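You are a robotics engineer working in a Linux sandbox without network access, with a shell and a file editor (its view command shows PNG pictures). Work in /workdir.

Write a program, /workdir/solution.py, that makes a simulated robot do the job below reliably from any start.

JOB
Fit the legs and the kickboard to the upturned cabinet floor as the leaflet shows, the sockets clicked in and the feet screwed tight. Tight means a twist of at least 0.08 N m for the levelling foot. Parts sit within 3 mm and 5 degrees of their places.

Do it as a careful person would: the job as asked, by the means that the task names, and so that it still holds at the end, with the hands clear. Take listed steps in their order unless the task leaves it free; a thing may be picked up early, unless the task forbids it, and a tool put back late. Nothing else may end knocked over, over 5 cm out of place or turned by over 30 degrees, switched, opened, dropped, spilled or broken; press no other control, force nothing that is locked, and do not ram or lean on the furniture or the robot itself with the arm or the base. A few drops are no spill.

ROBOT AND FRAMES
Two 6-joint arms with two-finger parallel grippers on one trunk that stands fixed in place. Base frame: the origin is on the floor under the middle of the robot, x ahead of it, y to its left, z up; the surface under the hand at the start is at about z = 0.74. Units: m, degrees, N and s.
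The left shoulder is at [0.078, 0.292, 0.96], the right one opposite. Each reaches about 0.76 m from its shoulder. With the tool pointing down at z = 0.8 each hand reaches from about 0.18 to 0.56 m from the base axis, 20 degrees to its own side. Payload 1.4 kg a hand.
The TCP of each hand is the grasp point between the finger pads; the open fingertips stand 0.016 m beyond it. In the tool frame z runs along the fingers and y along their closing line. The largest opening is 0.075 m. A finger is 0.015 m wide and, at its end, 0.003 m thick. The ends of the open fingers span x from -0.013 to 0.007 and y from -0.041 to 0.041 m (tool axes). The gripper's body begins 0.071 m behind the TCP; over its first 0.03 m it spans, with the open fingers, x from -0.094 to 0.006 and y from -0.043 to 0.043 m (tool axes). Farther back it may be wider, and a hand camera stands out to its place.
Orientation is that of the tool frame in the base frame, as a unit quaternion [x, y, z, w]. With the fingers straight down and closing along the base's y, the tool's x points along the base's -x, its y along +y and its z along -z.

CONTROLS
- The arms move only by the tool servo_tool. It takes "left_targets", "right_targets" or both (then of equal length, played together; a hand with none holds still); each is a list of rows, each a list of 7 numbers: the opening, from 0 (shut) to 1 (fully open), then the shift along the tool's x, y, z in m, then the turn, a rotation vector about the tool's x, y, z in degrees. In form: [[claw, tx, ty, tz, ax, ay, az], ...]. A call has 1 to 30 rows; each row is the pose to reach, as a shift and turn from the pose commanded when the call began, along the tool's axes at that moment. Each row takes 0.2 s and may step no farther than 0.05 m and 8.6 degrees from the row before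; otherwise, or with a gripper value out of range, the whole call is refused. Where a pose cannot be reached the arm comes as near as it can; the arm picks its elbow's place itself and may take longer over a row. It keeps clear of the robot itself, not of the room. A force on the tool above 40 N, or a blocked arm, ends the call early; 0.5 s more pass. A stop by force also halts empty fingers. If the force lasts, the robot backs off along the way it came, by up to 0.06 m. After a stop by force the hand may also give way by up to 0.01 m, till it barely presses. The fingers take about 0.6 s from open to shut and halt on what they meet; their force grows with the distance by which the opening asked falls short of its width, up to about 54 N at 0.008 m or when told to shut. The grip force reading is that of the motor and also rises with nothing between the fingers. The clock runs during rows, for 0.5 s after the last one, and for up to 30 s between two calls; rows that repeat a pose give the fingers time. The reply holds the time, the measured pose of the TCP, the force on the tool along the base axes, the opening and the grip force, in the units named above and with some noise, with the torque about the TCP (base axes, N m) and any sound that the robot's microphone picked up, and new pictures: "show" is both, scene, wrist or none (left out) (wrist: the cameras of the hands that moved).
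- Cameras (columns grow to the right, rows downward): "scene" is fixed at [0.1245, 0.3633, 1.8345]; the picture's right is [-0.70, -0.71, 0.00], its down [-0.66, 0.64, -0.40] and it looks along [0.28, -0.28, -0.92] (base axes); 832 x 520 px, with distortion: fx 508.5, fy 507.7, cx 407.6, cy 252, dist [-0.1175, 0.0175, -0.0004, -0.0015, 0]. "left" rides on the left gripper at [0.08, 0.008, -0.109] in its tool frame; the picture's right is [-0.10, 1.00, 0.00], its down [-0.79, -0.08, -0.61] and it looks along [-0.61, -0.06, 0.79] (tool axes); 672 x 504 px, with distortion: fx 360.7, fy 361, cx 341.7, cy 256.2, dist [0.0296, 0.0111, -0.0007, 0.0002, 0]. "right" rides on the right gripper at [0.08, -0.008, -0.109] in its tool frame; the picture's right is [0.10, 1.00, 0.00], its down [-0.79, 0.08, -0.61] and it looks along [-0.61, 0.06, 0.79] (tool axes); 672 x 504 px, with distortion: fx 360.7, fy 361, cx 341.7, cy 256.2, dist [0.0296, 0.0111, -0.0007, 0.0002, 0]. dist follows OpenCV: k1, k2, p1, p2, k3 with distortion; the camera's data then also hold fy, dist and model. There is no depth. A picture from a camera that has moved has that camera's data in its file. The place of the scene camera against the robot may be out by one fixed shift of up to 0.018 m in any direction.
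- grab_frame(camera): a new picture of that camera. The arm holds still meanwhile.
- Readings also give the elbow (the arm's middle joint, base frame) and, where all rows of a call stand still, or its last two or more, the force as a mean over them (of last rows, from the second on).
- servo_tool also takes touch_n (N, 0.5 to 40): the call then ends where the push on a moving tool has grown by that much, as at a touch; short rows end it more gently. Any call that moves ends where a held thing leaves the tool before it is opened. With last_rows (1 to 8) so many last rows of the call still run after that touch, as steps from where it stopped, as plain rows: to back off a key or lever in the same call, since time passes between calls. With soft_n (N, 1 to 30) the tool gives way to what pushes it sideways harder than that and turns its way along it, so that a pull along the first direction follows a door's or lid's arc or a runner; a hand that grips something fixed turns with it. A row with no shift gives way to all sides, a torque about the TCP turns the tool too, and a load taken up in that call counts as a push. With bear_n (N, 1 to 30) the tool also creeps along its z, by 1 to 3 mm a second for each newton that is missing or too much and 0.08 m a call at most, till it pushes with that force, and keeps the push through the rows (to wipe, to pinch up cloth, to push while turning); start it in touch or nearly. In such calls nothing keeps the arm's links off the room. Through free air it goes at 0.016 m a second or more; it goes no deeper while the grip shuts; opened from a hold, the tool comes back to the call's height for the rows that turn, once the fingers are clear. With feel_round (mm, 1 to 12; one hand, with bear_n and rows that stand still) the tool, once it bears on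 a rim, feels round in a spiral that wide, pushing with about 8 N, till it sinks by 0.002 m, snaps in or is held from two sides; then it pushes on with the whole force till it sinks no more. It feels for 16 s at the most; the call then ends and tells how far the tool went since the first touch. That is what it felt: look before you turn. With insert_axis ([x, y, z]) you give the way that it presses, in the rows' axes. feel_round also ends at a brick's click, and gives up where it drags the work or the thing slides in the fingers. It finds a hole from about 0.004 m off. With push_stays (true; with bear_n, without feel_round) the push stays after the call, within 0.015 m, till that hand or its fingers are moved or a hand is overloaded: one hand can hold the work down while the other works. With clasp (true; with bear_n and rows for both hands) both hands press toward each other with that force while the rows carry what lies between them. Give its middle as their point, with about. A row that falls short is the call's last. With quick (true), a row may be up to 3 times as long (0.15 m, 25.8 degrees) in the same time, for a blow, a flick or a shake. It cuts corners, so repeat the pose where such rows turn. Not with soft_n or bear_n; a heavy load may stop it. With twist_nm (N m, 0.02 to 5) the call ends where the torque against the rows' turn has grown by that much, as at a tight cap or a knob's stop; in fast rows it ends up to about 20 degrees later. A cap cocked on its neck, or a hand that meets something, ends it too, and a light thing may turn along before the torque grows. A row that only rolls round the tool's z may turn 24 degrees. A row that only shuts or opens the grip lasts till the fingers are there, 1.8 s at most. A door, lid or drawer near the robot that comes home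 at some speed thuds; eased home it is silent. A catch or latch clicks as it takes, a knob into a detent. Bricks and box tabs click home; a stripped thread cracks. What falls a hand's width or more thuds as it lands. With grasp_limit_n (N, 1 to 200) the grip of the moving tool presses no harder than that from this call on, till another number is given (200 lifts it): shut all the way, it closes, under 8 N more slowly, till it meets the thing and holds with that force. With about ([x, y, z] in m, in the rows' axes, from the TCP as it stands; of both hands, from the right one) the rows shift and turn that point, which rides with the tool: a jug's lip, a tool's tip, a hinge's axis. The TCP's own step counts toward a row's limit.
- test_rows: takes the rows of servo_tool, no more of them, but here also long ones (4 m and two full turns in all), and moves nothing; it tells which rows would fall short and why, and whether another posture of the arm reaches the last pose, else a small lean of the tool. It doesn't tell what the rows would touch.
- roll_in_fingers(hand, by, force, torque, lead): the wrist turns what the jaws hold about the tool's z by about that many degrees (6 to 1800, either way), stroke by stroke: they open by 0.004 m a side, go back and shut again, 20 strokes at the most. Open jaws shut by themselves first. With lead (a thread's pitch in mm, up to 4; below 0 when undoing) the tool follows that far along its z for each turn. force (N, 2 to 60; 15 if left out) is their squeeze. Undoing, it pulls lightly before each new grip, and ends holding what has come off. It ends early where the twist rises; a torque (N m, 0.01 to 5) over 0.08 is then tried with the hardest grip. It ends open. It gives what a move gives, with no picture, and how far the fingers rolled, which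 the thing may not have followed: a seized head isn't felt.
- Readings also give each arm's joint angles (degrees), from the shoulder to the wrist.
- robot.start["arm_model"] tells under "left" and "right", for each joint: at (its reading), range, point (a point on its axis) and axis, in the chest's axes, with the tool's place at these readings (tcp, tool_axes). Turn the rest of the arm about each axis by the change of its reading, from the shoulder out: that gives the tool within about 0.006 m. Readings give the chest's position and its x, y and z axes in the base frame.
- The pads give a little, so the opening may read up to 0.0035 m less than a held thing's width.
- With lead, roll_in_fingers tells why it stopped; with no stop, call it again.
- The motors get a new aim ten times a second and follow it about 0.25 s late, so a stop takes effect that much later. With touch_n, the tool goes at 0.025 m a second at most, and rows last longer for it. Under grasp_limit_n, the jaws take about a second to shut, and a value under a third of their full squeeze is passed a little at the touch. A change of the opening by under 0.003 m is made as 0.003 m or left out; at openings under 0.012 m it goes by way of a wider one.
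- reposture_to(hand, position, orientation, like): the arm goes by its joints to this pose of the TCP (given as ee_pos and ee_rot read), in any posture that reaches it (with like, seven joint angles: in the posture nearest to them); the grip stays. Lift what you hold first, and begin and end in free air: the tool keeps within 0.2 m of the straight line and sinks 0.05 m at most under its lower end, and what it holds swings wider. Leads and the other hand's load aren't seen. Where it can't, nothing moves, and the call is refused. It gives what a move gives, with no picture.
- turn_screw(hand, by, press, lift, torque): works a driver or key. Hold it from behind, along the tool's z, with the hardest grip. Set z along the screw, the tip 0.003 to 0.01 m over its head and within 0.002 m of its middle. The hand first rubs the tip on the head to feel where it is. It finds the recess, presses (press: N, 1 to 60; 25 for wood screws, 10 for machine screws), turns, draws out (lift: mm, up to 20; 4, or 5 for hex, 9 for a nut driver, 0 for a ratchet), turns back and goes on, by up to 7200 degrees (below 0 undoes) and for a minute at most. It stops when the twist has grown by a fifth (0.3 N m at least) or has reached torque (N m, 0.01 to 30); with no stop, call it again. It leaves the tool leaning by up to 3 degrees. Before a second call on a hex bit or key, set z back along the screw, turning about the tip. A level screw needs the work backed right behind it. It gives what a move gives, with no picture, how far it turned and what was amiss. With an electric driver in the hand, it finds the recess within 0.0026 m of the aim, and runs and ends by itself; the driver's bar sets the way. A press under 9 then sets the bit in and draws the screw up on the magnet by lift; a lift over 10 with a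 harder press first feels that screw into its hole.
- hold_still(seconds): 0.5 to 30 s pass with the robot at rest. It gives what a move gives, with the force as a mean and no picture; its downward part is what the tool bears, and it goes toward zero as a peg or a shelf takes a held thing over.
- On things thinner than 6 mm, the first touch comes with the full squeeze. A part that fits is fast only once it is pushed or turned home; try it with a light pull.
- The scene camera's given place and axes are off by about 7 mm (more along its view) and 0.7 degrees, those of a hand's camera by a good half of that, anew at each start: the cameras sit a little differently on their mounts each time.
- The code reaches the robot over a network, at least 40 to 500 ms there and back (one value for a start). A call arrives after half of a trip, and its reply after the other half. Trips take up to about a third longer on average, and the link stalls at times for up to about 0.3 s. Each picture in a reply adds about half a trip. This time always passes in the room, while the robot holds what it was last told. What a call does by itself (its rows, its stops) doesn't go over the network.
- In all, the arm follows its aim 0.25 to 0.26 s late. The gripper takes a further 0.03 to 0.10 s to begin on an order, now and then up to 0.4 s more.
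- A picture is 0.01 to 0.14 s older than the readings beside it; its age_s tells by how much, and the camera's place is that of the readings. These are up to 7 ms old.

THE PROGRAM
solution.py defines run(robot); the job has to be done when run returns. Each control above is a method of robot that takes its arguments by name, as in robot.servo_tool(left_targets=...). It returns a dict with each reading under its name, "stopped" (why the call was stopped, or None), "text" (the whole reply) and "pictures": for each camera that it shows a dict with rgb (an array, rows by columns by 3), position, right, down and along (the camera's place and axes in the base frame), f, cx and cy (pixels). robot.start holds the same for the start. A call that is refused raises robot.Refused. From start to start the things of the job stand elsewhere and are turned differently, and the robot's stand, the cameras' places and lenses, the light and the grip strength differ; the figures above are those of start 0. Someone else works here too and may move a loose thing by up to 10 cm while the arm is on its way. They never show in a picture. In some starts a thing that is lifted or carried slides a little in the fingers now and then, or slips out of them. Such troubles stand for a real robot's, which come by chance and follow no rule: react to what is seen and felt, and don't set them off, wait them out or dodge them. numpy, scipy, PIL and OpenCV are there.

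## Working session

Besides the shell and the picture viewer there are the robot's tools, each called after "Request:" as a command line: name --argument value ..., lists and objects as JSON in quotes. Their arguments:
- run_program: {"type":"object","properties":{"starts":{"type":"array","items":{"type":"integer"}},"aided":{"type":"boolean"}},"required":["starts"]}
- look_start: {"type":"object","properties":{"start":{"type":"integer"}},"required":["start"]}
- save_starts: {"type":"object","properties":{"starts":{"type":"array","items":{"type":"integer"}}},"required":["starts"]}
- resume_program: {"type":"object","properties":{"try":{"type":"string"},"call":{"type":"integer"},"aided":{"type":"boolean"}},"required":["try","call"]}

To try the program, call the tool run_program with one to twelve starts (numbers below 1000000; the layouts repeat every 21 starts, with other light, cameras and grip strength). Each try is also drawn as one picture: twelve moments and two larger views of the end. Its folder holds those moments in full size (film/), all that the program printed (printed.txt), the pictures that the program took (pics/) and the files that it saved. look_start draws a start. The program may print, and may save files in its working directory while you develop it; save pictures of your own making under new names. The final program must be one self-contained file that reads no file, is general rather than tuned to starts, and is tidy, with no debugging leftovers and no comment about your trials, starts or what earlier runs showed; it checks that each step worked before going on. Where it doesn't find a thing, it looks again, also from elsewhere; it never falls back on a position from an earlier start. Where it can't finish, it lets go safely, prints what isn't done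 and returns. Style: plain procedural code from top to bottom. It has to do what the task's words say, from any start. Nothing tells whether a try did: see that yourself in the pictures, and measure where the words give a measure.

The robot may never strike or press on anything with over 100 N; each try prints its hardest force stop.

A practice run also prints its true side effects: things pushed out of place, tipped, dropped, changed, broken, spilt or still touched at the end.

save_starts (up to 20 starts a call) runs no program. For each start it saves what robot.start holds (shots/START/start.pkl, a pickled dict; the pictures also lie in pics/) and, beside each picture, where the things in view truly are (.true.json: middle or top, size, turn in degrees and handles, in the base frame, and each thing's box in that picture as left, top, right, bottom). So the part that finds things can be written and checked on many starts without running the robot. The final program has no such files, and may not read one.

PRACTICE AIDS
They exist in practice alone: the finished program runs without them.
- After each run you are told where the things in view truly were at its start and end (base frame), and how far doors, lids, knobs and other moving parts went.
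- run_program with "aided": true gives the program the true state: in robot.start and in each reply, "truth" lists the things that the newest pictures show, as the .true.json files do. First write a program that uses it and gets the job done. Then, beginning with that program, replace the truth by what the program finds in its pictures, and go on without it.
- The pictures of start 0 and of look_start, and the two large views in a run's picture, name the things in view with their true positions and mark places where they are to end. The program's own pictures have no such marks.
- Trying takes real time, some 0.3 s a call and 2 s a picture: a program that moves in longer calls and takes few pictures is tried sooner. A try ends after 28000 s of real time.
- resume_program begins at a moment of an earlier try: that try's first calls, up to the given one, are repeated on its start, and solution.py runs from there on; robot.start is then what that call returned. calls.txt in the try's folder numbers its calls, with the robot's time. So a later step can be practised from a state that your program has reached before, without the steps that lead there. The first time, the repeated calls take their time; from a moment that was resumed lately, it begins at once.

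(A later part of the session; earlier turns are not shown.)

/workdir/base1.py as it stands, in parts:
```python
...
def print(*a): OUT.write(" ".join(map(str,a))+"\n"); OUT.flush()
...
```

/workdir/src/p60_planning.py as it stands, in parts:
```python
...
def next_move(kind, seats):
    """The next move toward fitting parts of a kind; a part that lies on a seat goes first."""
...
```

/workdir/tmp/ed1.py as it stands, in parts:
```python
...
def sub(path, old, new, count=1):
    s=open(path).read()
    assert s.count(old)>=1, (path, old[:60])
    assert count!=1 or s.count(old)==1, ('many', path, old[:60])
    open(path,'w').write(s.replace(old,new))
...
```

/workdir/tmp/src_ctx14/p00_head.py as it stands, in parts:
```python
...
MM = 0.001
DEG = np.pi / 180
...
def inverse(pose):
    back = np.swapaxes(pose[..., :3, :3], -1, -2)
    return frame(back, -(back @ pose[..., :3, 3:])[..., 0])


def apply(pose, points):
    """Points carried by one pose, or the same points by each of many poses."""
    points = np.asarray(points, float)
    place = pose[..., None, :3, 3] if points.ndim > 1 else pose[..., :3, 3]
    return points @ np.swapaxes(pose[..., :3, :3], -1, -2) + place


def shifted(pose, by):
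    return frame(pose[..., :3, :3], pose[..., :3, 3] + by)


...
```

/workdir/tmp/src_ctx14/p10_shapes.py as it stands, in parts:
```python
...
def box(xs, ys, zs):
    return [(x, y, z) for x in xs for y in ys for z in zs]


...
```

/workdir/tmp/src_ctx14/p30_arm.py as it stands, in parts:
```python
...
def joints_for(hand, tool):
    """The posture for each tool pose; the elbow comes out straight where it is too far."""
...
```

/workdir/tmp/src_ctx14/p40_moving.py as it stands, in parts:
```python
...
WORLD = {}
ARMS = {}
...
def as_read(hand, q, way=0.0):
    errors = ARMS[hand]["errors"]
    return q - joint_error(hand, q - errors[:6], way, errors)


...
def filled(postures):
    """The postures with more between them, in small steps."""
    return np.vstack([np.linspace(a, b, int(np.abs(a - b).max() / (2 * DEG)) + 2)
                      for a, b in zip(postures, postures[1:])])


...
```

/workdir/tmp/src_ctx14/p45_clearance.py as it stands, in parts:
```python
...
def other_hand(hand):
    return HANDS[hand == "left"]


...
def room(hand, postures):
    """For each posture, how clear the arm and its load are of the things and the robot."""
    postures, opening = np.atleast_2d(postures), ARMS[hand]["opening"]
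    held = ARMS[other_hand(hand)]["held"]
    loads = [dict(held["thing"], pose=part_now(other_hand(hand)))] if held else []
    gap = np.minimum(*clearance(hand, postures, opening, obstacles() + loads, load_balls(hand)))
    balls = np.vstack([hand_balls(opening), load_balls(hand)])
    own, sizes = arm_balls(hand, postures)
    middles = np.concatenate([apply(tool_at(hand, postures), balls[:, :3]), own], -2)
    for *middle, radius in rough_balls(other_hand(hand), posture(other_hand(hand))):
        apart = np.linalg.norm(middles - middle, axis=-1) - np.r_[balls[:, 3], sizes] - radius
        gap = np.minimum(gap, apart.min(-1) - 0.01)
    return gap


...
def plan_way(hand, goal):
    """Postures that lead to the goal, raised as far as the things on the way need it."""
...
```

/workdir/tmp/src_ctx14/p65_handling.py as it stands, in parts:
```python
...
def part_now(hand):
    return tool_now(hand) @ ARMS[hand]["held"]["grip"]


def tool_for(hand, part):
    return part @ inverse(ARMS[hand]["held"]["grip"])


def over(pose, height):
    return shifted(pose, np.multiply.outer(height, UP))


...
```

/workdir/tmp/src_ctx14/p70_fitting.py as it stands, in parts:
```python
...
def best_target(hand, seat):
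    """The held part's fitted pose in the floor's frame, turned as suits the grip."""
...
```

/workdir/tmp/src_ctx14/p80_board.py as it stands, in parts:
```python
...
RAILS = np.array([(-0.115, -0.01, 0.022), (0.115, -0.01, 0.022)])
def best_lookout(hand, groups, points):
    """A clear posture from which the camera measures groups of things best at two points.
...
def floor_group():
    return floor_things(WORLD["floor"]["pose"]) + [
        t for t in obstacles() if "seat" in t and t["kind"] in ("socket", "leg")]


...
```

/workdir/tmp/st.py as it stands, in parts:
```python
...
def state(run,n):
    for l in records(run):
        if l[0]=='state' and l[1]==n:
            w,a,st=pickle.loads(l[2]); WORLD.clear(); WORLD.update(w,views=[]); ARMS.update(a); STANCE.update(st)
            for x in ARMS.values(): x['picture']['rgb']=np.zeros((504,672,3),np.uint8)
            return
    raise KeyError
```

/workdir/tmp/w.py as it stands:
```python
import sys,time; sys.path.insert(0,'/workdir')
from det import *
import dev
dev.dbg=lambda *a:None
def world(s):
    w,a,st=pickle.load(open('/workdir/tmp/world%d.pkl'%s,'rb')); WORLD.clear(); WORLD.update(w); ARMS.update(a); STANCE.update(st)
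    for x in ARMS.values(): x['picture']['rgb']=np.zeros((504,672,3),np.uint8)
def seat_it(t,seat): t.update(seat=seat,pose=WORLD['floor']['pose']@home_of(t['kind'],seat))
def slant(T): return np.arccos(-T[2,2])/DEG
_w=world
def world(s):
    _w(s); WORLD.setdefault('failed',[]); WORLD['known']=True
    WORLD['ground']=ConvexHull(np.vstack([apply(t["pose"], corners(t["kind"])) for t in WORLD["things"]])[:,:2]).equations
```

```bash
cd /workdir; cat src/p00_head.py src/p30_arm.py src/p40_moving.py; cat hooks.py | head -150; cat build.py
```

```text
"""Fit sockets, legs, clips, feet and kickboard to the upturned cabinet floor.

The hand cameras measure everything against edge models of the parts. The floor's holes and
edges also calibrate the arms, whose readings are some millimetres and degrees off.
"""
from itertools import combinations, permutations, product

import cv2
import numpy as np
from scipy import ndimage
from scipy.optimize import least_squares, linear_sum_assignment
from scipy.spatial import ConvexHull
from scipy.spatial.distance import cdist
from scipy.spatial.transform import Rotation

MM = 0.001
DEG = np.pi / 180
TABLE = 0.74
AREA = np.array([(0.15, -0.62), (0.95, 0.72)])
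HANDS = ("left", "right")
SIDE = {"left": 1.0, "right": -1.0}
UP = np.array([0.0, 0.0, 1.0])


# ---------------------------------------------------------------- frames

def rot_about(axis, angle):
    """Turns about a base axis, one for each angle."""
    turn = np.zeros(np.shape(angle) + (3, 3))
    a, b = (axis + 1) % 3, (axis + 2) % 3
    turn[..., axis, axis] = 1
    turn[..., a, a] = turn[..., b, b] = np.cos(angle)
    turn[..., b, a] = np.sin(angle)
    turn[..., a, b] = -turn[..., b, a]
    return turn


def rot_x(angle):
    return rot_about(0, angle)


def rot_y(angle):
    return rot_about(1, angle)


def rot_z(angle):
    return rot_about(2, angle)


def frame(turn=np.eye(3), place=(0, 0, 0)):
    pose = np.zeros(np.broadcast_shapes(turn.shape[:-2], np.shape(place)[:-1]) + (4, 4))
    pose[..., :3, :3], pose[..., :3, 3], pose[..., 3, 3] = turn, place, 1
    return pose


def inverse(pose):
    back = np.swapaxes(pose[..., :3, :3], -1, -2)
    return frame(back, -(back @ pose[..., :3, 3:])[..., 0])


def apply(pose, points):
    """Points carried by one pose, or the same points by each of many poses."""
    points = np.asarray(points, float)
    place = pose[..., None, :3, 3] if points.ndim > 1 else pose[..., :3, 3]
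    return points @ np.swapaxes(pose[..., :3, :3], -1, -2) + place


def shifted(pose, by):
    return frame(pose[..., :3, :3], pose[..., :3, 3] + by)


def turn_of(vector):
    return cv2.Rodrigues(np.asarray(vector, float))[0]


def vector_of(turn):
    return Rotation.from_matrix(turn).as_rotvec()


def moved(pose, step):
    """The pose shifted and turned about its own origin, along the base axes."""
    return frame(turn_of(step[3:]) @ pose[:3, :3], pose[:3, 3] + step[:3])


def step_between(old, new):
    turn = new[..., :3, :3] @ np.swapaxes(old[..., :3, :3], -1, -2)
    return np.concatenate([new[..., :3, 3] - old[..., :3, 3], vector_of(turn)], -1)


def yaw_of(pose):
    return np.arctan2(pose[1, 0] - pose[0, 1], pose[0, 0] + pose[1, 1])


def tilt_of(pose):
    return np.arccos(np.clip(pose[2, 2], -1, 1))


def wrap(angle, period=2 * np.pi):
    return (angle + period / 2) % period - period / 2


def unit(vector):
    return vector / (np.linalg.norm(vector, axis=-1, keepdims=True) + 1e-12)


def spread(millimetres, degrees):
    """Standard deviations of a pose step."""
    return np.r_[np.ones(3) * millimetres * MM, np.ones(3) * degrees * DEG]


# ---------------------------------------------------------------- arm geometry

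SHOULDER = {hand: np.array([0.06, 0.3 * SIDE[hand], 0.9599]) for hand in HANDS}
LOWEST = np.array([-100, -50, 24, -84, 6, -114]) * DEG
HIGHEST = np.array([125, 114, 168, 84, 174, 114]) * DEG
MIDWAY = np.array([20, 30, 90, 40, 90, 0]) * DEG
DOWN = np.diag([-1.0, 1.0, -1.0])
# Carries poses as an arm reads them to where they are; the robot doesn't stand quite level.
STANCE = {hand: np.eye(4) for hand in HANDS}


def chain(hand, q):
    """Tool pose, joint places and joint axes; q may hold many postures."""
    side, q = SIDE[hand], np.asarray(q)
    base = STANCE[hand][:3, :3] @ rot_z(-side * q[..., 0])
    upper = base @ rot_y(q[..., 1])
    fore = upper @ rot_y(q[..., 2] - np.pi / 2)
    wrist = fore @ rot_y(q[..., 3])
    swung = wrist @ rot_z(side * (q[..., 4] - np.pi / 2))
    rolled = swung @ rot_x(-side * q[..., 5])
    links = [0 * base[..., 0], 0.02 * base[..., 0], 0.264 * upper[..., 2],
             fore @ (0.245, 0, 0.06), 0.074 * wrist[..., 0], 0 * base[..., 0]]
    places = apply(STANCE[hand], SHOULDER[hand]) + np.cumsum(np.stack(links, -2), -2)
    axes = np.stack([-side * base[..., 2], base[..., 1], base[..., 1], base[..., 1],
                     side * wrist[..., 2], -side * swung[..., 0]], -2)
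    tool = frame(rolled @ rot_y(np.pi / 2), places[..., 5, :] + rolled @ (0.1663, 0, -0.044))
    return tool, places, axes


def tool_at(hand, q):
    return chain(hand, q)[0]


def jacobian(hand, q, point=None):
    tool, places, axes = chain(hand, q)
    return np.vstack([np.cross(axes, (tool[:3, 3] if point is None else point) - places).T, axes.T])


def joints_for(hand, tool):
    """The posture for each tool pose; the elbow comes out straight where it is too far."""
    tool = inverse(STANCE[hand]) @ tool
    side, turn = SIDE[hand], tool[..., :3, :3]
    centre = tool[..., :3, 3] - turn @ (0.044, 0, 0.1663) - SHOULDER[hand]
    bearing = np.arctan2(centre[..., 1], centre[..., 0])
    local = rot_z(-bearing) @ turn
    dip = wrap(np.arctan2(-local[..., 2, 2], local[..., 0, 2]) - np.pi / 2) + np.pi / 2
    swing = np.arcsin(np.clip(local[..., 1, 2], -1, 1))
    rest = rot_z(-swing) @ rot_y(-dip) @ local
    roll = np.arctan2(rest[..., 2, 1], rest[..., 1, 1])
    out = np.hypot(centre[..., 0], centre[..., 1]) - 0.02 - 0.074 * np.cos(dip)
    up = centre[..., 2] + 0.074 * np.sin(dip)
    upper, fore = 0.264, np.hypot(0.245, 0.06)
    bend = np.arccos(np.clip((out ** 2 + up ** 2 - upper ** 2 - fore ** 2) / (2 * upper * fore),
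                             -1, 1))
    lift = np.arctan2(out, up) - np.arctan2(fore * np.sin(bend), upper + fore * np.cos(bend))
    elbow = bend + np.arctan2(0.06, 0.245)
    return np.stack([-side * bearing, lift, elbow, dip - lift - elbow + np.pi / 2,
                     np.pi / 2 + side * swing, -side * roll], -1)


def leeway(q):
    """The angle that is left to the nearest joint limit."""
    return np.minimum(q - LOWEST, HIGHEST - q).min(-1)


def bent(q, least):
    """The posture with the elbow bent at least so far, and the tool about where it was."""
    return q + np.maximum(least - q[..., 2:3], 0) * np.array([0, -0.49, 1, -0.51, 0, 0])


def bearing_of(hand, point):
    away = point - SHOULDER[hand]
    return np.arctan2(away[..., 1], away[..., 0])


def hand_turn(yaw, pitch, lean=0.0):
    """Fingers down, pitched away from the camera's side, then turned about the vertical."""
    return rot_z(yaw) @ rot_y(-np.asarray(pitch)) @ rot_x(lean) @ DOWN


def weight_torques(hand, q):
    tool, places, axes = chain(hand, q)
    middles = (places[..., 1:4, :] + places[..., 2:5, :]) / 2
    masses = [(1.47, middles[..., 0, :], 2), (0.98, middles[..., 1, :], 3),
              (0.47, middles[..., 2, :], 4), (1.0, places[..., 5, :] + 0.07 * tool[..., :3, 2], 6)]
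    return sum((np.cross(point[..., None, :] - places, -9.8 * mass * UP) * axes).sum(-1)
               * (np.arange(6) < carriers) for mass, point, carriers in masses)


# An arm's errors: joint offsets, the camera's seat, sag per N m, joint gains, and its stance.
ERRORS = np.r_[np.zeros(12), np.array([0, 0.02, 0.12, 0.4, 0.15, 0]) * DEG, np.zeros(11)]
ERROR_SPREAD = np.r_[np.full(6, 1.6 * DEG), spread(3, 0.6),
                     np.array([0.01, 0.03, 0.1, 0.3, 0.5, 0.01]) * DEG, np.full(6, 0.003),
                     0.002, 0.002, 0.004, 0.6 * DEG, 0.9 * DEG]
PLAY = np.array([0.15, 0.02, 0.0, 0.09, 0.13, 0.07]) * DEG


def joint_error(hand, q, way, errors):
    """True minus read joint angles; way tells to which side each motor pulls."""
    return (errors[:6] + errors[12:18] * weight_torques(hand, q) + errors[18:24] * (q - MIDWAY)
            - PLAY * way)


def stance_of(hand, errors):
    return moved(frame(place=SHOULDER[hand]), np.r_[errors[24:], 0]) @ frame(place=-SHOULDER[hand])


# ---------------------------------------------------------------- moving

WORLD = {}
ARMS = {}
STIFFNESS = np.array([80.0, 80.0, 80.0, 12.0, 10.0, 10.0])
FRICTION = np.array([0.42, 1.35, 1.05, 1.05, 0.95, 0.68]) * DEG
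RUN_UP = np.array([1.0, 1.8, 1.5, -3.0, 1.6, 1.3]) * DEG
# A joint may run on to its aim, so on the way over things none is led downward.
NOT_DOWN = np.array([np.inf, 0, 0, np.inf, np.inf, np.inf])
STRAIGHT = 42 * DEG
WIDEST = 0.075
BOARD_WEIGHT = 3.2


def picture_pose(picture):
    turn = Rotation.from_matrix(np.c_[picture["right"], picture["down"], picture["along"]])
    return frame(turn.as_matrix(), picture["position"])


def read_joints(hand, reply):
    """The joint readings, sharpened by the finer reading of the tool's pose."""
    q = np.array(reply[hand + "_joint angles"])[[0, 1, 3, 4, 5, 6]] * DEG
    read = STANCE[hand] @ frame(Rotation.from_quat(reply[hand + "_ee_rot"]).as_matrix(),
                                reply[hand + "_ee_pos"])
    scale = spread(0.1, 0.08)
    rows = np.vstack([jacobian(hand, q) / scale[:, None], np.eye(6) / (0.04 * DEG)])
    misses = np.r_[step_between(tool_at(hand, q), read) / scale, np.zeros(6)]
    return q + np.linalg.lstsq(rows, misses, rcond=None)[0]


def begin(robot):
    WORLD.update(robot=robot, reply=robot.start, things=[], sightings=[], sounds="", floor=None,
                 views=[], failed=[], plan={}, known=False, ground=None, slack=0.0,
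                 random=np.random.default_rng(0),
                 white={hand: np.full(3, 180.0) for hand in HANDS})
    for hand in HANDS:
        STANCE[hand] = np.eye(4)
        q = read_joints(hand, robot.start)
        ARMS[hand] = {
            "q": q, "aim": q, "sure": False, "way": np.zeros(6), "claw": 1.0, "held": None,
            "opening": WIDEST, "errors": ERRORS.copy(), "calibrated": False,
            "drag": np.c_[np.zeros(6), FRICTION],
            "doubt": np.tile(np.diag([0.7, 0.2]) ** 2, (6, 1, 1)),
            "picture": robot.start["pictures"][hand],
            "seat": inverse(tool_at(hand, q)) @ picture_pose(robot.start["pictures"][hand])}


def burden(hand, q):
    """How far the weight of the board, if the hand holds it, bends each joint."""
    held = ARMS[hand]["held"]
    if not held or held["thing"]["kind"] != "board":
        return np.zeros(6)
    middle = apply(tool_at(hand, q) @ held["grip"], 0.055 * UP)
    return jacobian(hand, q, middle)[2] * BOARD_WEIGHT / STIFFNESS


def lag_of(hand):
    """How far each joint trails its aim, apart from its sag."""
    arm = ARMS[hand]
    return arm["aim"] - arm["q"] - arm["drag"][:, 0] - burden(hand, arm["q"])


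def note(reply):
    """Take over the readings of a reply."""
    WORLD["reply"] = reply
    WORLD["sounds"] += str(reply.get("heard") or "")
    for hand, arm in ARMS.items():
        arm["q"] = read_joints(hand, reply)
        arm["opening"] = reply[hand + "_opening"]
        arm["way"] = np.tanh(3 * lag_of(hand) / FRICTION)
    return reply


def posture(hand):
    """The true joint angles."""
    arm = ARMS[hand]
    return arm["q"] + joint_error(hand, arm["q"], arm["way"], arm["errors"])


def tool_now(hand):
    return tool_at(hand, posture(hand))


def as_read(hand, q, way=0.0):
    errors = ARMS[hand]["errors"]
    return q - joint_error(hand, q - errors[:6], way, errors)


def row_lengths(hand, postures):
    """The length of each step between postures, in rows at full speed."""
    tools = tool_at(hand, postures)
    steps = step_between(tools[:-1], tools[1:])
    return np.maximum(np.linalg.norm(steps[:, :3], axis=1) / 0.042,
                      np.linalg.norm(steps[:, 3:], axis=1) / (7.5 * DEG))


def rows_through(hand, aims):
    """The aims with as many more between them as the robot needs."""
    rows = []
    for last, aim in zip([ARMS[hand]["aim"]] + aims, aims):
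        size = 4 * row_lengths(hand, np.linspace(last, aim, 5)).max()
        rows += list(np.linspace(last, aim, int(size) + 2)[1:])
    return rows


def paced(hand, path, paces):
    """Postures, one a row, along a path; they keep under its paces, start gently and end gently."""
    along = np.r_[0, np.cumsum(row_lengths(hand, path) + 1e-9)]
    limits = np.ones(len(path)) * paces
    limits[[0, -1]] = np.minimum(limits[[0, -1]], 0.15)
    speeds = np.sqrt((limits ** 2 + 0.4 * np.abs(along[:, None] - along)).min(1))
    times = np.r_[0, np.cumsum(2 * np.diff(along) / (speeds[1:] + speeds[:-1]))]
    ticks = np.linspace(0, times[-1], int(times[-1]) + 2)[1:]
    return np.column_stack([np.interp(ticks, times, angles) for angles in path.T])


def send(hand, aims, claw=None, **options):
    """Play joint aims, one a row.

    The robot's own aim isn't sure after a stop, a nearly straight elbow or a joint at its limit,
    nor after a long way.
    """
    arm = ARMS[hand]
    arm["claw"] = arm["claw"] if claw is None else float(np.clip(claw, 0, 1))
    aims = np.clip(bent(aims, LOWEST[2]), LOWEST - 3 * DEG, HIGHEST + 3 * DEG)
    arm["sure"] &= aims[:, 2].min() > STRAIGHT and leeway(aims).min() > 0
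    while len(aims):
        steps = inverse(tool_at(hand, arm["aim"])) @ tool_at(hand, aims[:30])
        turns = vector_of(steps[:, :3, :3]) / DEG
        count = np.cumprod(np.linalg.norm(turns, axis=1) < 90).sum()
        rows = np.c_[np.full(len(steps), arm["claw"]), steps[:, :3, 3], turns][:count]
        extra = {key: value for key, value in options.items() if key != "show" or count == len(aims)}
        reply = WORLD["robot"].servo_tool(**{hand + "_targets": rows.tolist()}, **extra)
        arm["aim"], aims = aims[count - 1], aims[count:]
        if reply["stopped"]:
            arm["aim"], arm["sure"] = read_joints(hand, reply), False
            return note(reply)
        note(reply)
        if any(key.startswith(hand + " hand out of reach") for key in reply):
            far = row_lengths(hand, np.array([arm["q"], arm["aim"]]))[0] > 0.75
            arm["aim"] = arm["q"]
            reply = dict(take_aim(hand), stopped="out of reach" if far else None, pictures={})
            if far:
                return reply
            aims = np.array(rows_through(hand, list(aims)))
    return reply


def friction_share(hand, q):
    """The friction in the second joint grows with its load."""
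    return np.where(np.arange(6) == 1, 0.3 + 0.085 * np.abs(weight_torques(hand, q)), 1.0)


def learn_drag(hand, before, sides):
    """Update the sag and friction of the joints that were just driven to these sides."""
    arm = ARMS[hand]
    went = (arm["q"] - before) * sides / DEG
    lag = arm["aim"] - arm["q"] - burden(hand, arm["q"])
    for j in np.nonzero(sides)[0]:
        doubt = arm["doubt"][j] + np.diag([0.04, 0.005])
        row = np.array([1.0, sides[j] * friction_share(hand, arm["q"])[j]])
        miss = lag[j] - row @ arm["drag"][j]
        if went[j] > 0.35 or miss * sides[j] > 0:
            gain = doubt @ row / (row @ doubt @ row + 0.3 ** 2)
            arm["drag"][j] += gain * miss
            doubt = doubt - np.outer(gain, row @ doubt)
        arm["drag"][j, 1] = np.clip(arm["drag"][j, 1], 0.5 * FRICTION[j], 1.6 * FRICTION[j])
        arm["doubt"][j] = doubt


def follow(hand, postures, claw=None, load=0.0, rest=1, lead=np.inf, **options):
    """Move through true postures, one a row, leading each joint by its friction, up to lead.

    load holds joint torques to add; rest is the number of rows for which the last one is kept.
    """
    arm = ARMS[hand]
    if arm["q"][2] < 17 * DEG:
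        take_aim(hand)
    last, way, aims = posture(hand), np.zeros(6), []
    for q in np.atleast_2d(postures):
        moves = np.abs(q - last) > 0.1 * DEG
        way = np.where(moves, np.sign(q - last), way)
        side = np.where(way != 0, way, arm["way"])
        friction = arm["drag"][:, 1] * friction_share(hand, q) * (side + way) / 2
        aims.append(as_read(hand, q, side) + arm["drag"][:, 0] + np.minimum(friction, lead)
                    + load / STIFFNESS + burden(hand, q))
        last = np.where(moves, q, last)
    rest += 3 * (aims[-1][2] < STRAIGHT)
    return send(hand, np.array(rows_through(hand, aims) + aims[-1:] * rest), claw, **options)


def sweep(hand, postures, pace, **options):
    """Move smoothly through postures."""
    return follow(hand, paced(hand, filled([posture(hand), *postures]), pace), **options)


def filled(postures):
    """The postures with more between them, in small steps."""
    return np.vstack([np.linspace(a, b, int(np.abs(a - b).max() / (2 * DEG)) + 2)
                      for a, b in zip(postures, postures[1:])])


def glide(hand, goal, pace=0.3, **options):
    """Move the tool along the straight way to a pose."""
    start = tool_now(hand)
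    poses = [moved(start, part * step_between(start, goal)) for part in np.linspace(0, 1, 7)[1:]]
    return sweep(hand, joints_for(hand, np.array(poses)), pace, **options)


def run_in(hand, q, joints=1.0, **options):
    """Come down to a posture with a run-up for the joints; from rest they would jump."""
    start = q - joints * RUN_UP
    check_aim(hand)
    unhindered(hand, sweep(hand, [start], 0.25))
    before = ARMS[hand]["q"]
    reply = unhindered(hand, follow(hand, np.linspace(start, q, 6)[1:], rest=2, **options))
    if q[2] > 34 * DEG:
        learn_drag(hand, before, np.sign(joints * RUN_UP))
    return reply


def trim(hand, point, miss, **options):
    """Make up for a level miss of a point by the wrist alone, which stops more exactly."""
    q = posture(hand)
    q[3:5] -= np.linalg.solve(jacobian(hand, q, point)[:2, 3:5], miss[:2])
    return run_in(hand, q, np.array([0, 0, 0, 0.6, 1, 0]), **options)


def relax(hand, **options):
    """Stop pushing."""
    return follow(hand, posture(hand), **options)


def set_claw(hand, opening, rows=4, **options):
    return send(hand, np.array([ARMS[hand]["aim"]] * rows), opening / WIDEST, **options)


def take_aim(hand):
    """Give the arm a known aim again, where it stands, with the elbow bent the usual way."""
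    arm, robot = ARMS[hand], WORLD["robot"]
    aim = bent(arm["q"] + arm["drag"][:, 0] + burden(hand, arm["q"]), 28 * DEG)
    tool = inverse(STANCE[hand]) @ tool_at(hand, aim)
    try:
        reply = robot.reposture_to(hand=hand, position=tool[:3, 3].tolist(),
                                   orientation=Rotation.from_matrix(tool[:3, :3]).as_quat().tolist(),
                                   like=np.insert(aim / DEG, 2, 0).tolist())
    except robot.Refused:
        dbg("take_aim refused", (aim / DEG).round())  #D
        return WORLD["reply"]
    dbg("resync", hand[0], ((arm["aim"] - aim) / DEG).round(1), ((read_joints(hand, reply) - arm["q"]) / DEG).round(1))  #D
    arm["aim"], arm["sure"] = aim, True
    return note(reply)


def check_aim(hand):
    """Renew an aim that isn't sure, or lies farther off than the arm's friction explains."""
    arm = ARMS[hand]
    if not arm["sure"] or (np.abs(lag_of(hand)) > arm["drag"][:, 1] + 0.9 * DEG).any():
        take_aim(hand)


import pickle as _pk, time as _time, traceback as _tb, os as _os
np.set_printoptions(suppress=True,linewidth=250,precision=2)
cv2.setNumThreads(1)
_OUT=open('out.txt','w'); _LOG=open('log.pkl','wb'); _N=[0,0]; _os.makedirs('fits',exist_ok=True)
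def dbg(*a):
    _OUT.write('%d %.0fs '%(_N[0],WORLD['reply']['clock'])+' '.join('%g'%round(x,2) if isinstance(x,float) else str(x) for x in a)+'\n'); _OUT.flush()
def mmd(step): return np.r_[np.asarray(step[:3])/MM,np.asarray(step[3:])/DEG].round(1)
_KNOWN=('_ee_pos','_ee_rot','_wrist_force','_mean force','_wrist_torque','_opening','_grasp_force','_joint angles','_elbow',' z of')
class _Proxy:
    def __init__(s,r):
        s.r=r; s.start=r.start; s.Refused=r.Refused
        _pk.dump(('start',{a:({c:{x:y for x,y in p.items() if x!='rgb'} for c,p in b.items()} if a=='pictures' else b) for a,b in r.start.items()}),_LOG)
    def __getattr__(s,name):
        def f(**k):
            r=getattr(s.r,name)(**k); _N[0]+=1
            for c,p in r.get('pictures',{}).items(): p['call']=(_N[0],c)
            slim={a:({c:{x:y for x,y in p.items() if x!='rgb'} for c,p in b.items()} if a=='pictures' else b) for a,b in r.items()}
            _pk.dump(('call',_N[0],name,k,slim),_LOG); _LOG.flush()
            ex={a:b for a,b in r.items() if not a.endswith(_KNOWN) and a not in ('text','clock','truth','pictures','chest position','chest axes','stops so far') and b is not None}
            if ex: dbg('!',name,ex)
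            return r
        return f
_make_view=make_view
def make_view(picture,pose,white):
    v=_make_view(picture,pose,white); v['call']=picture.get('call'); return v
def slim_view(v): return {k:x for k,x in v.items() if k!='rgb'}
def _draw(view,things,others,size=300):
    pts,n,c=visible_edges(view,list(things),list(others),2,2.0); U=project(view,pts)
    im=(255*np.clip(colours_of(view)*.85,0,1)**.6).astype(np.uint8)
    m=project(view,apply(things[0]['pose'],np.vstack([p['points'] for p in SHAPES[things[0]['kind']]]))); m=np.clip(m,0,im.shape[1::-1]); lo,hi=m.min(0),m.max(0); c=(lo+hi)/2; half=max(hi-lo)/2+15
    if half>150: size*=2
    scale=size/2/half; o=c-half
    im=cv2.warpAffine(im,np.array([[scale,0,-o[0]*scale],[0,scale,-o[1]*scale]]),(size,size),flags=cv2.INTER_CUBIC)
    for u in (U-o)*scale: cv2.circle(im,(int(u[0]*16),int(u[1]*16)),10,(255,0,0),-1,cv2.LINE_AA,4)
    return np.ascontiguousarray(im[::-1,::-1]) if view.get('hand') else im
def dbg_fit(tag,views,things,others,fit):
    ch=fit['pose']@inverse(things[0]['pose']); placed=[{'kind':t['kind'],'pose':ch@t['pose']} for t in things]
    sd=np.sqrt(np.diag(np.linalg.inv(fit['info']+np.diag(spread(50,20)**-2.))))
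    dbg('fit',tag,things[0]['kind'],'%.2f'%fit['share'],fit['count'],'d',mmd(step_between(things[0]['pose'],fit['pose'])),'sd',mmd(sd),'at',(fit['pose'][:3,3]/MM).round(1),'%.1f'%(yaw_of(fit['pose'])/DEG),'%.1f'%(tilt_of(fit['pose'])/DEG))
    _pk.dump(('fit',_N[0],tag,[slim_view(v) for v in views],[dict(t) for t in things],[dict(t) for t in others],fit),_LOG); _LOG.flush()
    _N[1]+=1; im=_draw(views[-1],placed,others); cv2.putText(im,'%d %s %.2f'%(_N[0],tag,fit['share']),(3,14),0,.45,(255,255,0),1)
    cv2.imwrite('fits/%04d_%03d_%s_%s.jpg'%(_N[0],_N[1],tag,things[0]['kind']),im[...,::-1])
def dbg_arm(tag,hand,goal=None):
    a=ARMS[hand]; r=WORLD['reply']; T=tool_now(hand)
    dbg(tag,hand[0],'tcp',(T[:3,3]/MM).round(1),*(['err',mmd(step_between(goal,T))] if goal is not None else []),'lag',((a['aim']-a['q'])/DEG).round(1),'F',np.round(r.get(hand+'_mean force',r[hand+'_wrist_force']),1),'T',r[hand+'_wrist_torque'],'o',round(a['opening']/MM,1),r[hand+'_grasp_force'])
def dbg_state(tag=''):
    arms={h:dict(a,picture={k:v for k,v in a['picture'].items() if k!='rgb'}) for h,a in ARMS.items()}
    _pk.dump(('state',_N[0],_pk.dumps(({k:v for k,v in WORLD.items() if k not in ('robot','reply','views')},arms,STANCE)),tag),_LOG); _LOG.flush(); dbg('STATE',tag)
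_STATE=None
def restore(robot):
    import base64
    w,a,st=_pk.loads(base64.b64decode(_STATE[1])); _N[0]=_STATE[0]; WORLD.update(w,robot=robot,reply=robot.start,views=[]); ARMS.update(a); STANCE.update(st)
    for x in ARMS.values(): x['picture']['rgb']=np.zeros((504,672,3),np.uint8)
    dbg('RESUMED')
def _logged(run):
    def wrapped(robot):
        t=_time.process_time()
        try: run(_Proxy(robot))
        except Exception: _OUT.write(_tb.format_exc()); print('CRASH',_tb.format_exc()[-100:])
        dbg_state(); _OUT.write('cpu %.0f s\n'%(_time.process_time()-t)); _OUT.flush()
    return wrapped
_KINDS={'cabinet leg':'leg','leg socket':'socket','levelling foot':'foot','plinth clip':'clip','cabinet floor':'floor','green kickboard':'board'}
def truth_things(reply):
    out=[]
    tr=reply['truth']
    for t in tr:
        k=_KINDS.get(t['name'])
        if not k: continue
        T=frame(rot_z(t['yaw']*DEG),[*t['centre'][:2],t['foot_top_z'][0]])
        if k=='floor': T[2,3]=.756
        if k=='board': T=T@frame(place=(0,.0045,0))
        if k=='clip': T=T@frame(place=(0,-.0115,0))
        out.append({'kind':k,'pose':T,'tilt':t['tilt']})
    return out
def dbg_truth(kind,near,reply=None):
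    r=reply or WORLD['reply']
    if 'truth' not in r: return
    c=[t for t in r['truth'] if _KINDS.get(t['name'])==kind]
    if c:
        t=min(c,key=lambda t:np.linalg.norm(np.array(t['centre'][:2])-near[:2])); dbg('   truth',kind,t['centre'],t['foot_top_z'],'yaw',t['yaw'],'tilt',t['tilt'])
def dbg_part(tag,hand,T):
    a=ARMS[hand]; r=WORLD['reply']
    dbg(tag,'err',*mmd(step_between(T,part_now(hand))),'lag',*((a['aim']-a['q'])/DEG).round(1),'F',*np.round(r.get(hand+'_mean force',r[hand+'_wrist_force']),0),'T',*r[hand+'_wrist_torque'])
def dbg_views(views):
    _pk.dump(('views',_N[0],[slim_view(v) for v in views]),_LOG); _LOG.flush()
def dbg_world():
    dbg('WORLD',' '.join('%s%s%s'%(t['kind'],(middle_of(t)/MM).round().astype(int).tolist(),'' if tilt_of(t['pose'])<.1 else 't%.0f'%(tilt_of(t['pose'])/DEG)) for t in WORLD['things'] if 'seat' not in t))
def dbg_plan(p):
    t=p['thing']; T=t['pose']@p['grip']
    dbg('PLAN',t['kind'],(middle_of(t)/MM).round(),'tilt %.0f'%(tilt_of(t['pose'])/DEG),p['hand'],'seat',p['seat'],'slant %.0f'%(np.arccos(-T[2,2])/DEG),'pad',(apply(p['grip'],PAD)/MM).round(),(joints_for(p['hand'],T)/DEG).round(),*([] if p['seat'] is not None else ['to',(p['pose'][:3,3]/MM).round(),'tilt %.0f'%(tilt_of(p['pose'])/DEG)]))
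def dbg_resume(robot):
    if _STATE: restore(robot)
_begin,_glance=begin,glance
def begin(robot):
    if not _STATE: _begin(robot)
def glance():
    if not _STATE: _glance()
import sys,glob,re,pickle,base64
# build.py release | build.py dev [extra.py ..] [RUN:CALL]
src=''.join(open(f).read() for f in sorted(glob.glob('/workdir/src/p*.py')))
if sys.argv[1]=='release':
    src=''.join(l for l in src.splitlines(True) if not l.rstrip().endswith('#D')).rstrip()+'\n'
else:
    src+='\n'+open('/workdir/hooks.py').read()
    for a in sys.argv[2:]:
        if a.startswith('W:'):
            _,w,n=a.split(':'); src+='\n_STATE=(%d,%r)\n'%(int(n),base64.b64encode(open(f'/workdir/tmp/world{w}.pkl','rb').read()))
        elif ':' in a:
            run,n=a.split(':'); f=open(f'/workdir/runs/{run}/log.pkl','rb')
            while True:
                l=pickle.load(f)
                if l[0]=='state' and l[1]==int(n): break
            src+='\n_STATE=(%d,%r)\n'%(l[1],base64.b64encode(l[2]))
        else: src+='\n'+open(a).read()
    src+='\nrun=_logged(run)\n'
compile(src,'solution.py','exec'); open('/workdir/solution.py','w').write(src); print(len(src.splitlines()),'lines')
```

```bash
cd /workdir/tmp; cat st.py; cat ed1.py; cat pb.py; cat v1.py; cat sm.py; grep -n "lookout" ../runs/045_start*/out.txt | head -40
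```

```text
import sys; sys.path.insert(0,'/workdir'); sys.path.insert(0,'/workdir/tmp')
import dev as D
from dev import *
from calls import records
for _n in ('dbg','dbg_fit','dbg_arm','dbg_part','dbg_truth','dbg_plan','dbg_state','dbg_views','dbg_world'): setattr(D,_n,lambda *a:None)
def state(run,n):
    for l in records(run):
        if l[0]=='state' and l[1]==n:
            w,a,st=pickle.loads(l[2]); WORLD.clear(); WORLD.update(w,views=[]); ARMS.update(a); STANCE.update(st)
            for x in ARMS.values(): x['picture']['rgb']=np.zeros((504,672,3),np.uint8)
            return
    raise KeyError
import re
def sub(path, old, new, count=1):
    s=open(path).read()
    assert s.count(old)>=1, (path, old[:60])
    assert count!=1 or s.count(old)==1, ('many', path, old[:60])
    open(path,'w').write(s.replace(old,new))
def between(path, a, b, new):
    s=open(path).read(); i=s.index(a); j=s.index(b,i+1) if b else len(s)
    open(path,'w').write(s[:i]+new+s[j:])
from w import *
import fake
def shift_world(s,d):
    th=fake.things_of(s); f=[t for t in th if t['kind']=='floor'][0]['pose']
    G=shifted(f,np.r_[d,0])@inverse(WORLD['floor']['pose'])
    for t in WORLD['things']: t['pose']=G@t['pose']
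    WORLD['ground']=ConvexHull(np.vstack([apply(t["pose"], corners(t["kind"])) for t in WORLD["things"]])[:,:2]).equations
if __name__=='__main__':
  for s in map(int,sys.argv[1:]):
    out=''; t0=time.time()
    for d in ((0.016,0.0),(0.011,0.014),(0.011,-0.014),(-0.012,0)):
        world(s); WORLD['slack']=0.; shift_world(s,d)
        for kind in list(STEPS)[:-1]:
            for t,x in zip(things_of(kind),STEPS[kind]): seat_it(t,x)
        out+=' |'
        for k in range(4):
            if not free_seats('board'): break
            try: p=next_move('board',[0])
            except RuntimeError: out+=' !!'; break
            t=p['thing']; T=t['pose']@p['grip']; tk=takings(t); c=taking_costs(p['hand'],t,p['grip'][None])[:,0]; sk=skew_of(t,tk[c.argmin()])
            out+=' %s%s/%.0f,%.0f%s%s'%(p['hand'][0].upper(),p['seat'] if p['seat'] is not None else '_',slant(T),apply(p['grip'],PAD)[0]/MM,'' if not WORLD['slack'] else '(S%.1f)'%WORLD['slack'],'' if sk==0 else 'askew%.0f'%(sk/DEG+10))
            if p['seat'] is None: t['pose']=p['pose']; out+='>%.0f,%.0f,%.0f'%(*(p['pose'][:2,3]/MM),yaw_of(p['pose'])/DEG)
            else: seat_it(t,p['seat'])
    print(s,'%.0fs'%(time.time()-t0),out,flush=True)
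from st import *
import time
run=sys.argv[1]; L=list(records(run))
vs=[l for l in L if l[0]=='views']; sts=[l[1] for l in L if l[0]=='state']
P=np.array([float(sys.argv[2]),float(sys.argv[3])])
for l in vs[:int(sys.argv[4])]:
    n=min(s for s in sts if s>=l[1]); state(run,n)
    V=[full_view('runs/'+run,v) for v in l[2]]
    first=l is vs[0]
    WORLD['things']=[t for t in WORLD['things'] if not (t['kind'] in ('socket','leg','clip','foot') and 'seat' not in t)]
    vol=volumes(V,drawn(),(BLACK,))[0]
    sc,poses=match(vol,'foot',RESTS['foot'][0])
    near=np.linalg.norm(PLACES[...,:2]-P,axis=-1)<.012
    k=peak(sc*near); th={'kind':'foot','pose':poses[k]}
    counts=[len(visible_edges(v,[th],surroundings(th),4,6.0)[0]) for v in V]
    c=confirm(V,th)
    print(l[1],len(V),'score %.2f'%sc[k],poses[k][:3,3],'share %.2f'%c['share'],sorted(counts)[::-1][:8],flush=True)
    if first:
        ks=np.argsort(counts)[::-1][:6]
        ims=[draw(V[k],[c],surroundings(c),size=300)[::-1,::-1] for k in ks]
        cv2.imwrite('a.png',np.vstack([np.hstack(ims[:3]),np.hstack(ims[3:])])[...,::-1])
import sys,re,glob
# sm.py RUNPATTERN : one line a step
for d in sorted(sum([glob.glob('/workdir/runs/'+p) for p in sys.argv[1:]],[]),key=lambda s:(s.split('start')[0],int(s.split('start')[1]))):
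    print('==',d.split('/')[-1]); seg=[]; segs=[]
    for l in open(d+'/out.txt'):
        if ' STATE' in l: segs.append(seg); seg=[]
        seg.append(l)
    segs.append(seg)
    for s in segs[1:]:
        t=''.join(s); n=s[0].split()[0]; o=[]
        m=re.search(r'PLAN (\w+) \[(.*?)\] tilt (\d+) (\w+) seat (\w+) slant (\d+) pad \[(.*?)\]',t)
        if m: o.append('%s(%s)%s %s>%s s%s p%s'%(m[1],','.join(x.rstrip('.') for x in m[2].split()[:2]),'' if int(m[3])<10 else 't'+m[3],m[4][0],m[5][0],m[6],m[7].split()[-1].rstrip('.')))
        m=re.search(r'STROKE (\w+) (\d+) (\S+)',t)
        if m: o.append('screw %s n%s p%s strokes %d h %s'%(m[1][0],m[2],m[3],t.count(' turned '),','.join('%.0f'%float(x) for x in re.findall(r'foot height (\S+)',t))))
        for k in ('at grasp','hover','landed','pushed','sliding'):
            if ' '+k+' ' in t: o.append('%s%d'%(k.split()[-1][:3],t.count(' '+k+' ')))
        if 'snap' in t: o.append('snap')
        o+=['!'+x[:50] for x in re.findall(r"'heard': '((?!snap).*?)'",t)]
        o+=['!stop:'+x[:28] for x in re.findall(r"'stopped': .stopped in row \d+ \(\w+ hand\): (?!the twist|the torque)(.*?);",t)]
        o+=['TROUBLE '+x[:50] for x in re.findall(r'TROUBLE (.*)',t)]
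        if 'Traceback' in t: o.append('CRASH '+t[t.index('Traceback'):][-200:])
        o+=re.findall(r'cpu \d+ s',t)
        print(n,s[0].split()[1],*o)
../runs/045_start67/out.txt:884:777 1894s lookout 140 [0.72 1.28 1.29] [-174.18  101.42  124.95]
../runs/045_start67/out.txt:896:793 1941s lookout 22 [1.   1.02 1.16] [-113.74 -311.36  122.28]
../runs/045_start67/out.txt:910:811 1977s lookout 140 [0.67 0.76 0.79] [-115.48  -36.16  160.51]
../runs/045_start67/out.txt:919:826 2025s lookout 140 [1.63 1.92 1.95] [-222.39 -204.32  132.48]
../runs/045_start68/out.txt:1195:842 2172s lookout 140 [0.61 0.76 0.93] [-161.5   127.17  117.42]
../runs/045_start68/out.txt:1208:858 2210s lookout 140 [1.27 1.29 1.33] [-209.75 -176.14  223.3 ]
../runs/045_start69/out.txt:921:804 2070s lookout 140 [0.69 0.78 0.78] [-156.21   70.01  146.82]
../runs/045_start69/out.txt:932:819 2109s lookout 140 [0.85 0.95 1.16] [-279.08  -81.56   94.62]
../runs/045_start70/out.txt:943:799 1957s lookout 140 [0.54 0.71 0.76] [-182.5    16.78  109.08]
../runs/045_start70/out.txt:960:819 2000s lookout 140 [1.05 1.12 1.14] [-257.57  -93.29  166.38]
../runs/045_start71/out.txt:988:830 2295s lookout 140 [0.57 0.72 0.8 ] [-139.6   -19.76  148.01]
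../runs/045_start71/out.txt:998:843 2326s lookout 140 [1.33 1.33 1.36] [-197.57 -268.89  167.99]
../runs/045_start73/out.txt:853:747 1812s lookout 140 [0.73 0.79 0.86] [-191.19  -60.12   76.96]
../runs/045_start73/out.txt:863:762 1849s lookout 140 [1.05 1.1  1.3 ] [-275.44  -31.72  141.82]
../runs/045_start76/out.txt:1150:990 2425s lookout 140 [1.03 1.06 1.14] [-250.12 -108.93  143.41]
../runs/045_start76/out.txt:1162:1006 2467s lookout 140 [0.62 0.65 0.66] [-102.1    78.87  310.64]
../runs/045_start76/out.txt:1246:1093 2690s lookout 140 [0.67 0.73 0.84] [-140.64   -8.37  154.12]
../runs/045_start76/out.txt:1256:1107 2740s lookout 140 [1.32 1.4  1.42] [-306.71  -81.21  116.79]
../runs/045_start77/out.txt:1062:823 1925s lookout 140 [0.5  0.83 1.01] [-159.79   58.6   123.03]
../runs/045_start77/out.txt:1071:836 1957s lookout 140 [1.13 1.28 1.31] [-298.81  -51.12  164.8 ]
../runs/045_start78/out.txt:1062:858 2022s lookout 140 [0.66 0.69 0.83] [-173.74  -34.82  144.63]
../runs/045_start78/out.txt:1072:871 2050s lookout 140 [1.14 1.21 1.24] [-271.27   19.86  123.77]
../runs/045_start79/out.txt:867:781 1905s lookout 140 [0.97 1.01 1.08] [-172.52  158.01  133.34]
../runs/045_start79/out.txt:877:793 1932s lookout 140 [1.02 1.12 1.16] [-283.71  -10.32  156.28]
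../runs/045_start79/out.txt:884:802 1966s lookout 133 [0.79 0.88 0.9 ] [-175.56 -193.85  144.8 ]
../runs/045_start79/out.txt:939:863 2101s lookout 140 [0.64 0.79 0.79] [-174.26   -4.96  131.21]
../runs/045_start79/out.txt:948:875 2142s lookout 140 [1.16 1.2  1.22] [-253.82 -161.36  148.71]
../runs/045_start80/out.txt:925:802 2015s lookout 140 [0.67 0.85 0.87] [-172.62 -101.31  123.5 ]
../runs/045_start80/out.txt:938:819 2056s lookout 140 [1.16 1.2  1.31] [-232.5   119.09  157.59]
```

```bash
cd /workdir/tmp; export OMP_NUM_THREADS=1 OPENBLAS_NUM_THREADS=1
cat > e.py <<'E'
from ed1 import *
sub('../src/p45_clearance.py','gap = np.minimum(gap, apart.min(-1) - 0.01)','gap = np.minimum(gap, apart.min(-1) - 0.03)')
E
python3 e.py; cat ../dev.py | head -30
cat > m1.py <<'E'
from st import *
import time,re
def put(hand,q):
    ARMS[hand]['q']=as_read(hand,q); ARMS[hand]['way']=np.zeros(6)
PARK=np.array([-35, -25, 75, 60, 90, 0]) * DEG
for run in sys.argv[1:]:
    t=open('../runs/%s/out.txt'%run).read()
    ns=[int(m[1]) for m in re.finditer(r'(?m)^(\d+) \S+ STATE step\n(?:(?!.*STATE).*\n)*?.*PLAN board',t)]
    for n in ns[-1:]:
        state(run,n); t0=time.time()
        plan=next_move('board',[0]); hand=plan['hand']; o=other_hand(hand); thing=plan['thing']
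        out='%s %d %s seat %s'%(run,n,hand,plan['seat'])
        w=plan_way(o,PARK); out+=' park %s'%(w is not None); put(o,PARK)
        ARMS[hand]['held']={'thing':thing,'grip':inverse(plan['grip'])}; ARMS[hand]['opening']=0.016
        if plan['seat'] is None: pose,groups=over(plan['pose'],0.05),[]
        else:
            target=best_target(hand,0)
            poses = WORLD["floor"]["pose"] @ shifted(target, box([0], (0.02, 0.014, 0.008), [0.045]))
            pose,groups=poses[1],[floor_group()]
        put(hand,joints_for(hand,tool_for(hand,pose)))
        for k in range(3):
            put(o,PARK)
            q=best_lookout(o,[[{'kind':'board','pose':part_now(hand)}]]+groups,apply(pose,RAILS))
            w=plan_way(o,q)
            out+=' | %s'%('NOWAY' if w is None else '%d %.0f'%(len(w),room(o,filled(w)).min()/MM))
            put(o,q)
            w=plan_way(hand,PARK) if 0 else None
        print(out,'%.0fs'%(time.time()-t0),flush=True)
E
python3 m1.py 045_start{67,68,69,70,71,73,76,77,78,79,80}
```

```text
import glob as _g, pickle, json, sys
from lib_dev import *
for _f in sorted(_g.glob('/workdir/src/p*.py')): exec(compile(open(_f).read(),_f,'exec'))
np.set_printoptions(suppress=True,linewidth=200,precision=2)
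def rep_cam(p):
    U,_,V=np.linalg.svd(np.array([p['right'],p['down'],p['along']]).T); return frame(U@V,p['position'])
def rep_tool(r,h): return frame(Rotation.from_quat(r[h+'_ee_rot']).as_matrix(),r[h+'_ee_pos'])
def draw(view,things,others=(),scale=3,crop=True,size=None,gamma=.7):
    pts,n,c=visible_edges(view,list(things),list(others),2,1.5); U=project(view,pts)
    im=(255*np.clip(colours_of(view)*.85,0,1)**gamma).astype(np.uint8)
    if crop:
        m=project(view,apply(things[0]['pose'],np.vstack([p['points'] for p in SHAPES[things[0]['kind']]]))); lo,hi=m.min(0),m.max(0); c=(lo+hi)/2; half=min(max(hi-lo)/2+12,330); scale=(size or 380)/2/half; o=c-half; sz=(size or 380,)*2
    else: o=np.zeros(2); sz=(int(im.shape[1]*scale),int(im.shape[0]*scale))
    im=cv2.warpAffine(im,np.array([[scale,0,-o[0]*scale],[0,scale,-o[1]*scale]]),sz,flags=cv2.INTER_CUBIC)
    for u in (U-o)*scale: cv2.circle(im,(int(u[0]*16),int(u[1]*16)),10,(255,0,0),-1,cv2.LINE_AA,4)
    return im
def readlog(run):
    f=open(f'/workdir/{run}/log.pkl','rb'); out=[]
    while True:
        try: out.append(pickle.load(f))
        except EOFError: return out
_PM={}
def pic_file(run,call):
    import glob
    if run not in _PM:
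        m={}
        for c in ('left','right','scene'):
            fs=sorted(glob.glob(f'/workdir/{run}/pics/*_{c}.png'),key=lambda f:int(f.split('/')[-1].split('_')[0]))
            ns=[0]+[l[1] for l in readlog(run) if l[0]=='call' and c in l[4].get('pictures',{})]
            m.update({(n,c):f for n,f in zip(ns,fs)})
045_start67 808 left seat 0 park True | 6 57 | 6 51 | 6 40 8s
045_start68 841 left seat 0 park True | 6 42 | 6 67 | 6 34 8s
045_start69 804 left seat 0 park True | 6 32 | 6 31 | 6 46 7s
045_start70 799 left seat 0 park True | 6 32 | 6 42 | 6 42 7s
045_start71 830 left seat 0 park True | 6 52 | 6 43 | 8 24 7s
045_start73 747 left seat 0 park True | 6 44 | 6 43 | 6 46 7s
045_start76 1093 left seat 0 park True | 6 32 | 6 25 | 6 21 8s
045_start77 823 left seat 0 park True | 6 32 | 6 33 | 6 37 8s
045_start78 856 right seat 0 park True | 6 43 | 6 49 | 6 35 8s
045_start79 863 left seat 0 park True | 6 53 | 6 37 | 6 41 8s
045_start80 802 right seat 0 park True | 6 53 | 6 35 | 6 37 8s
```

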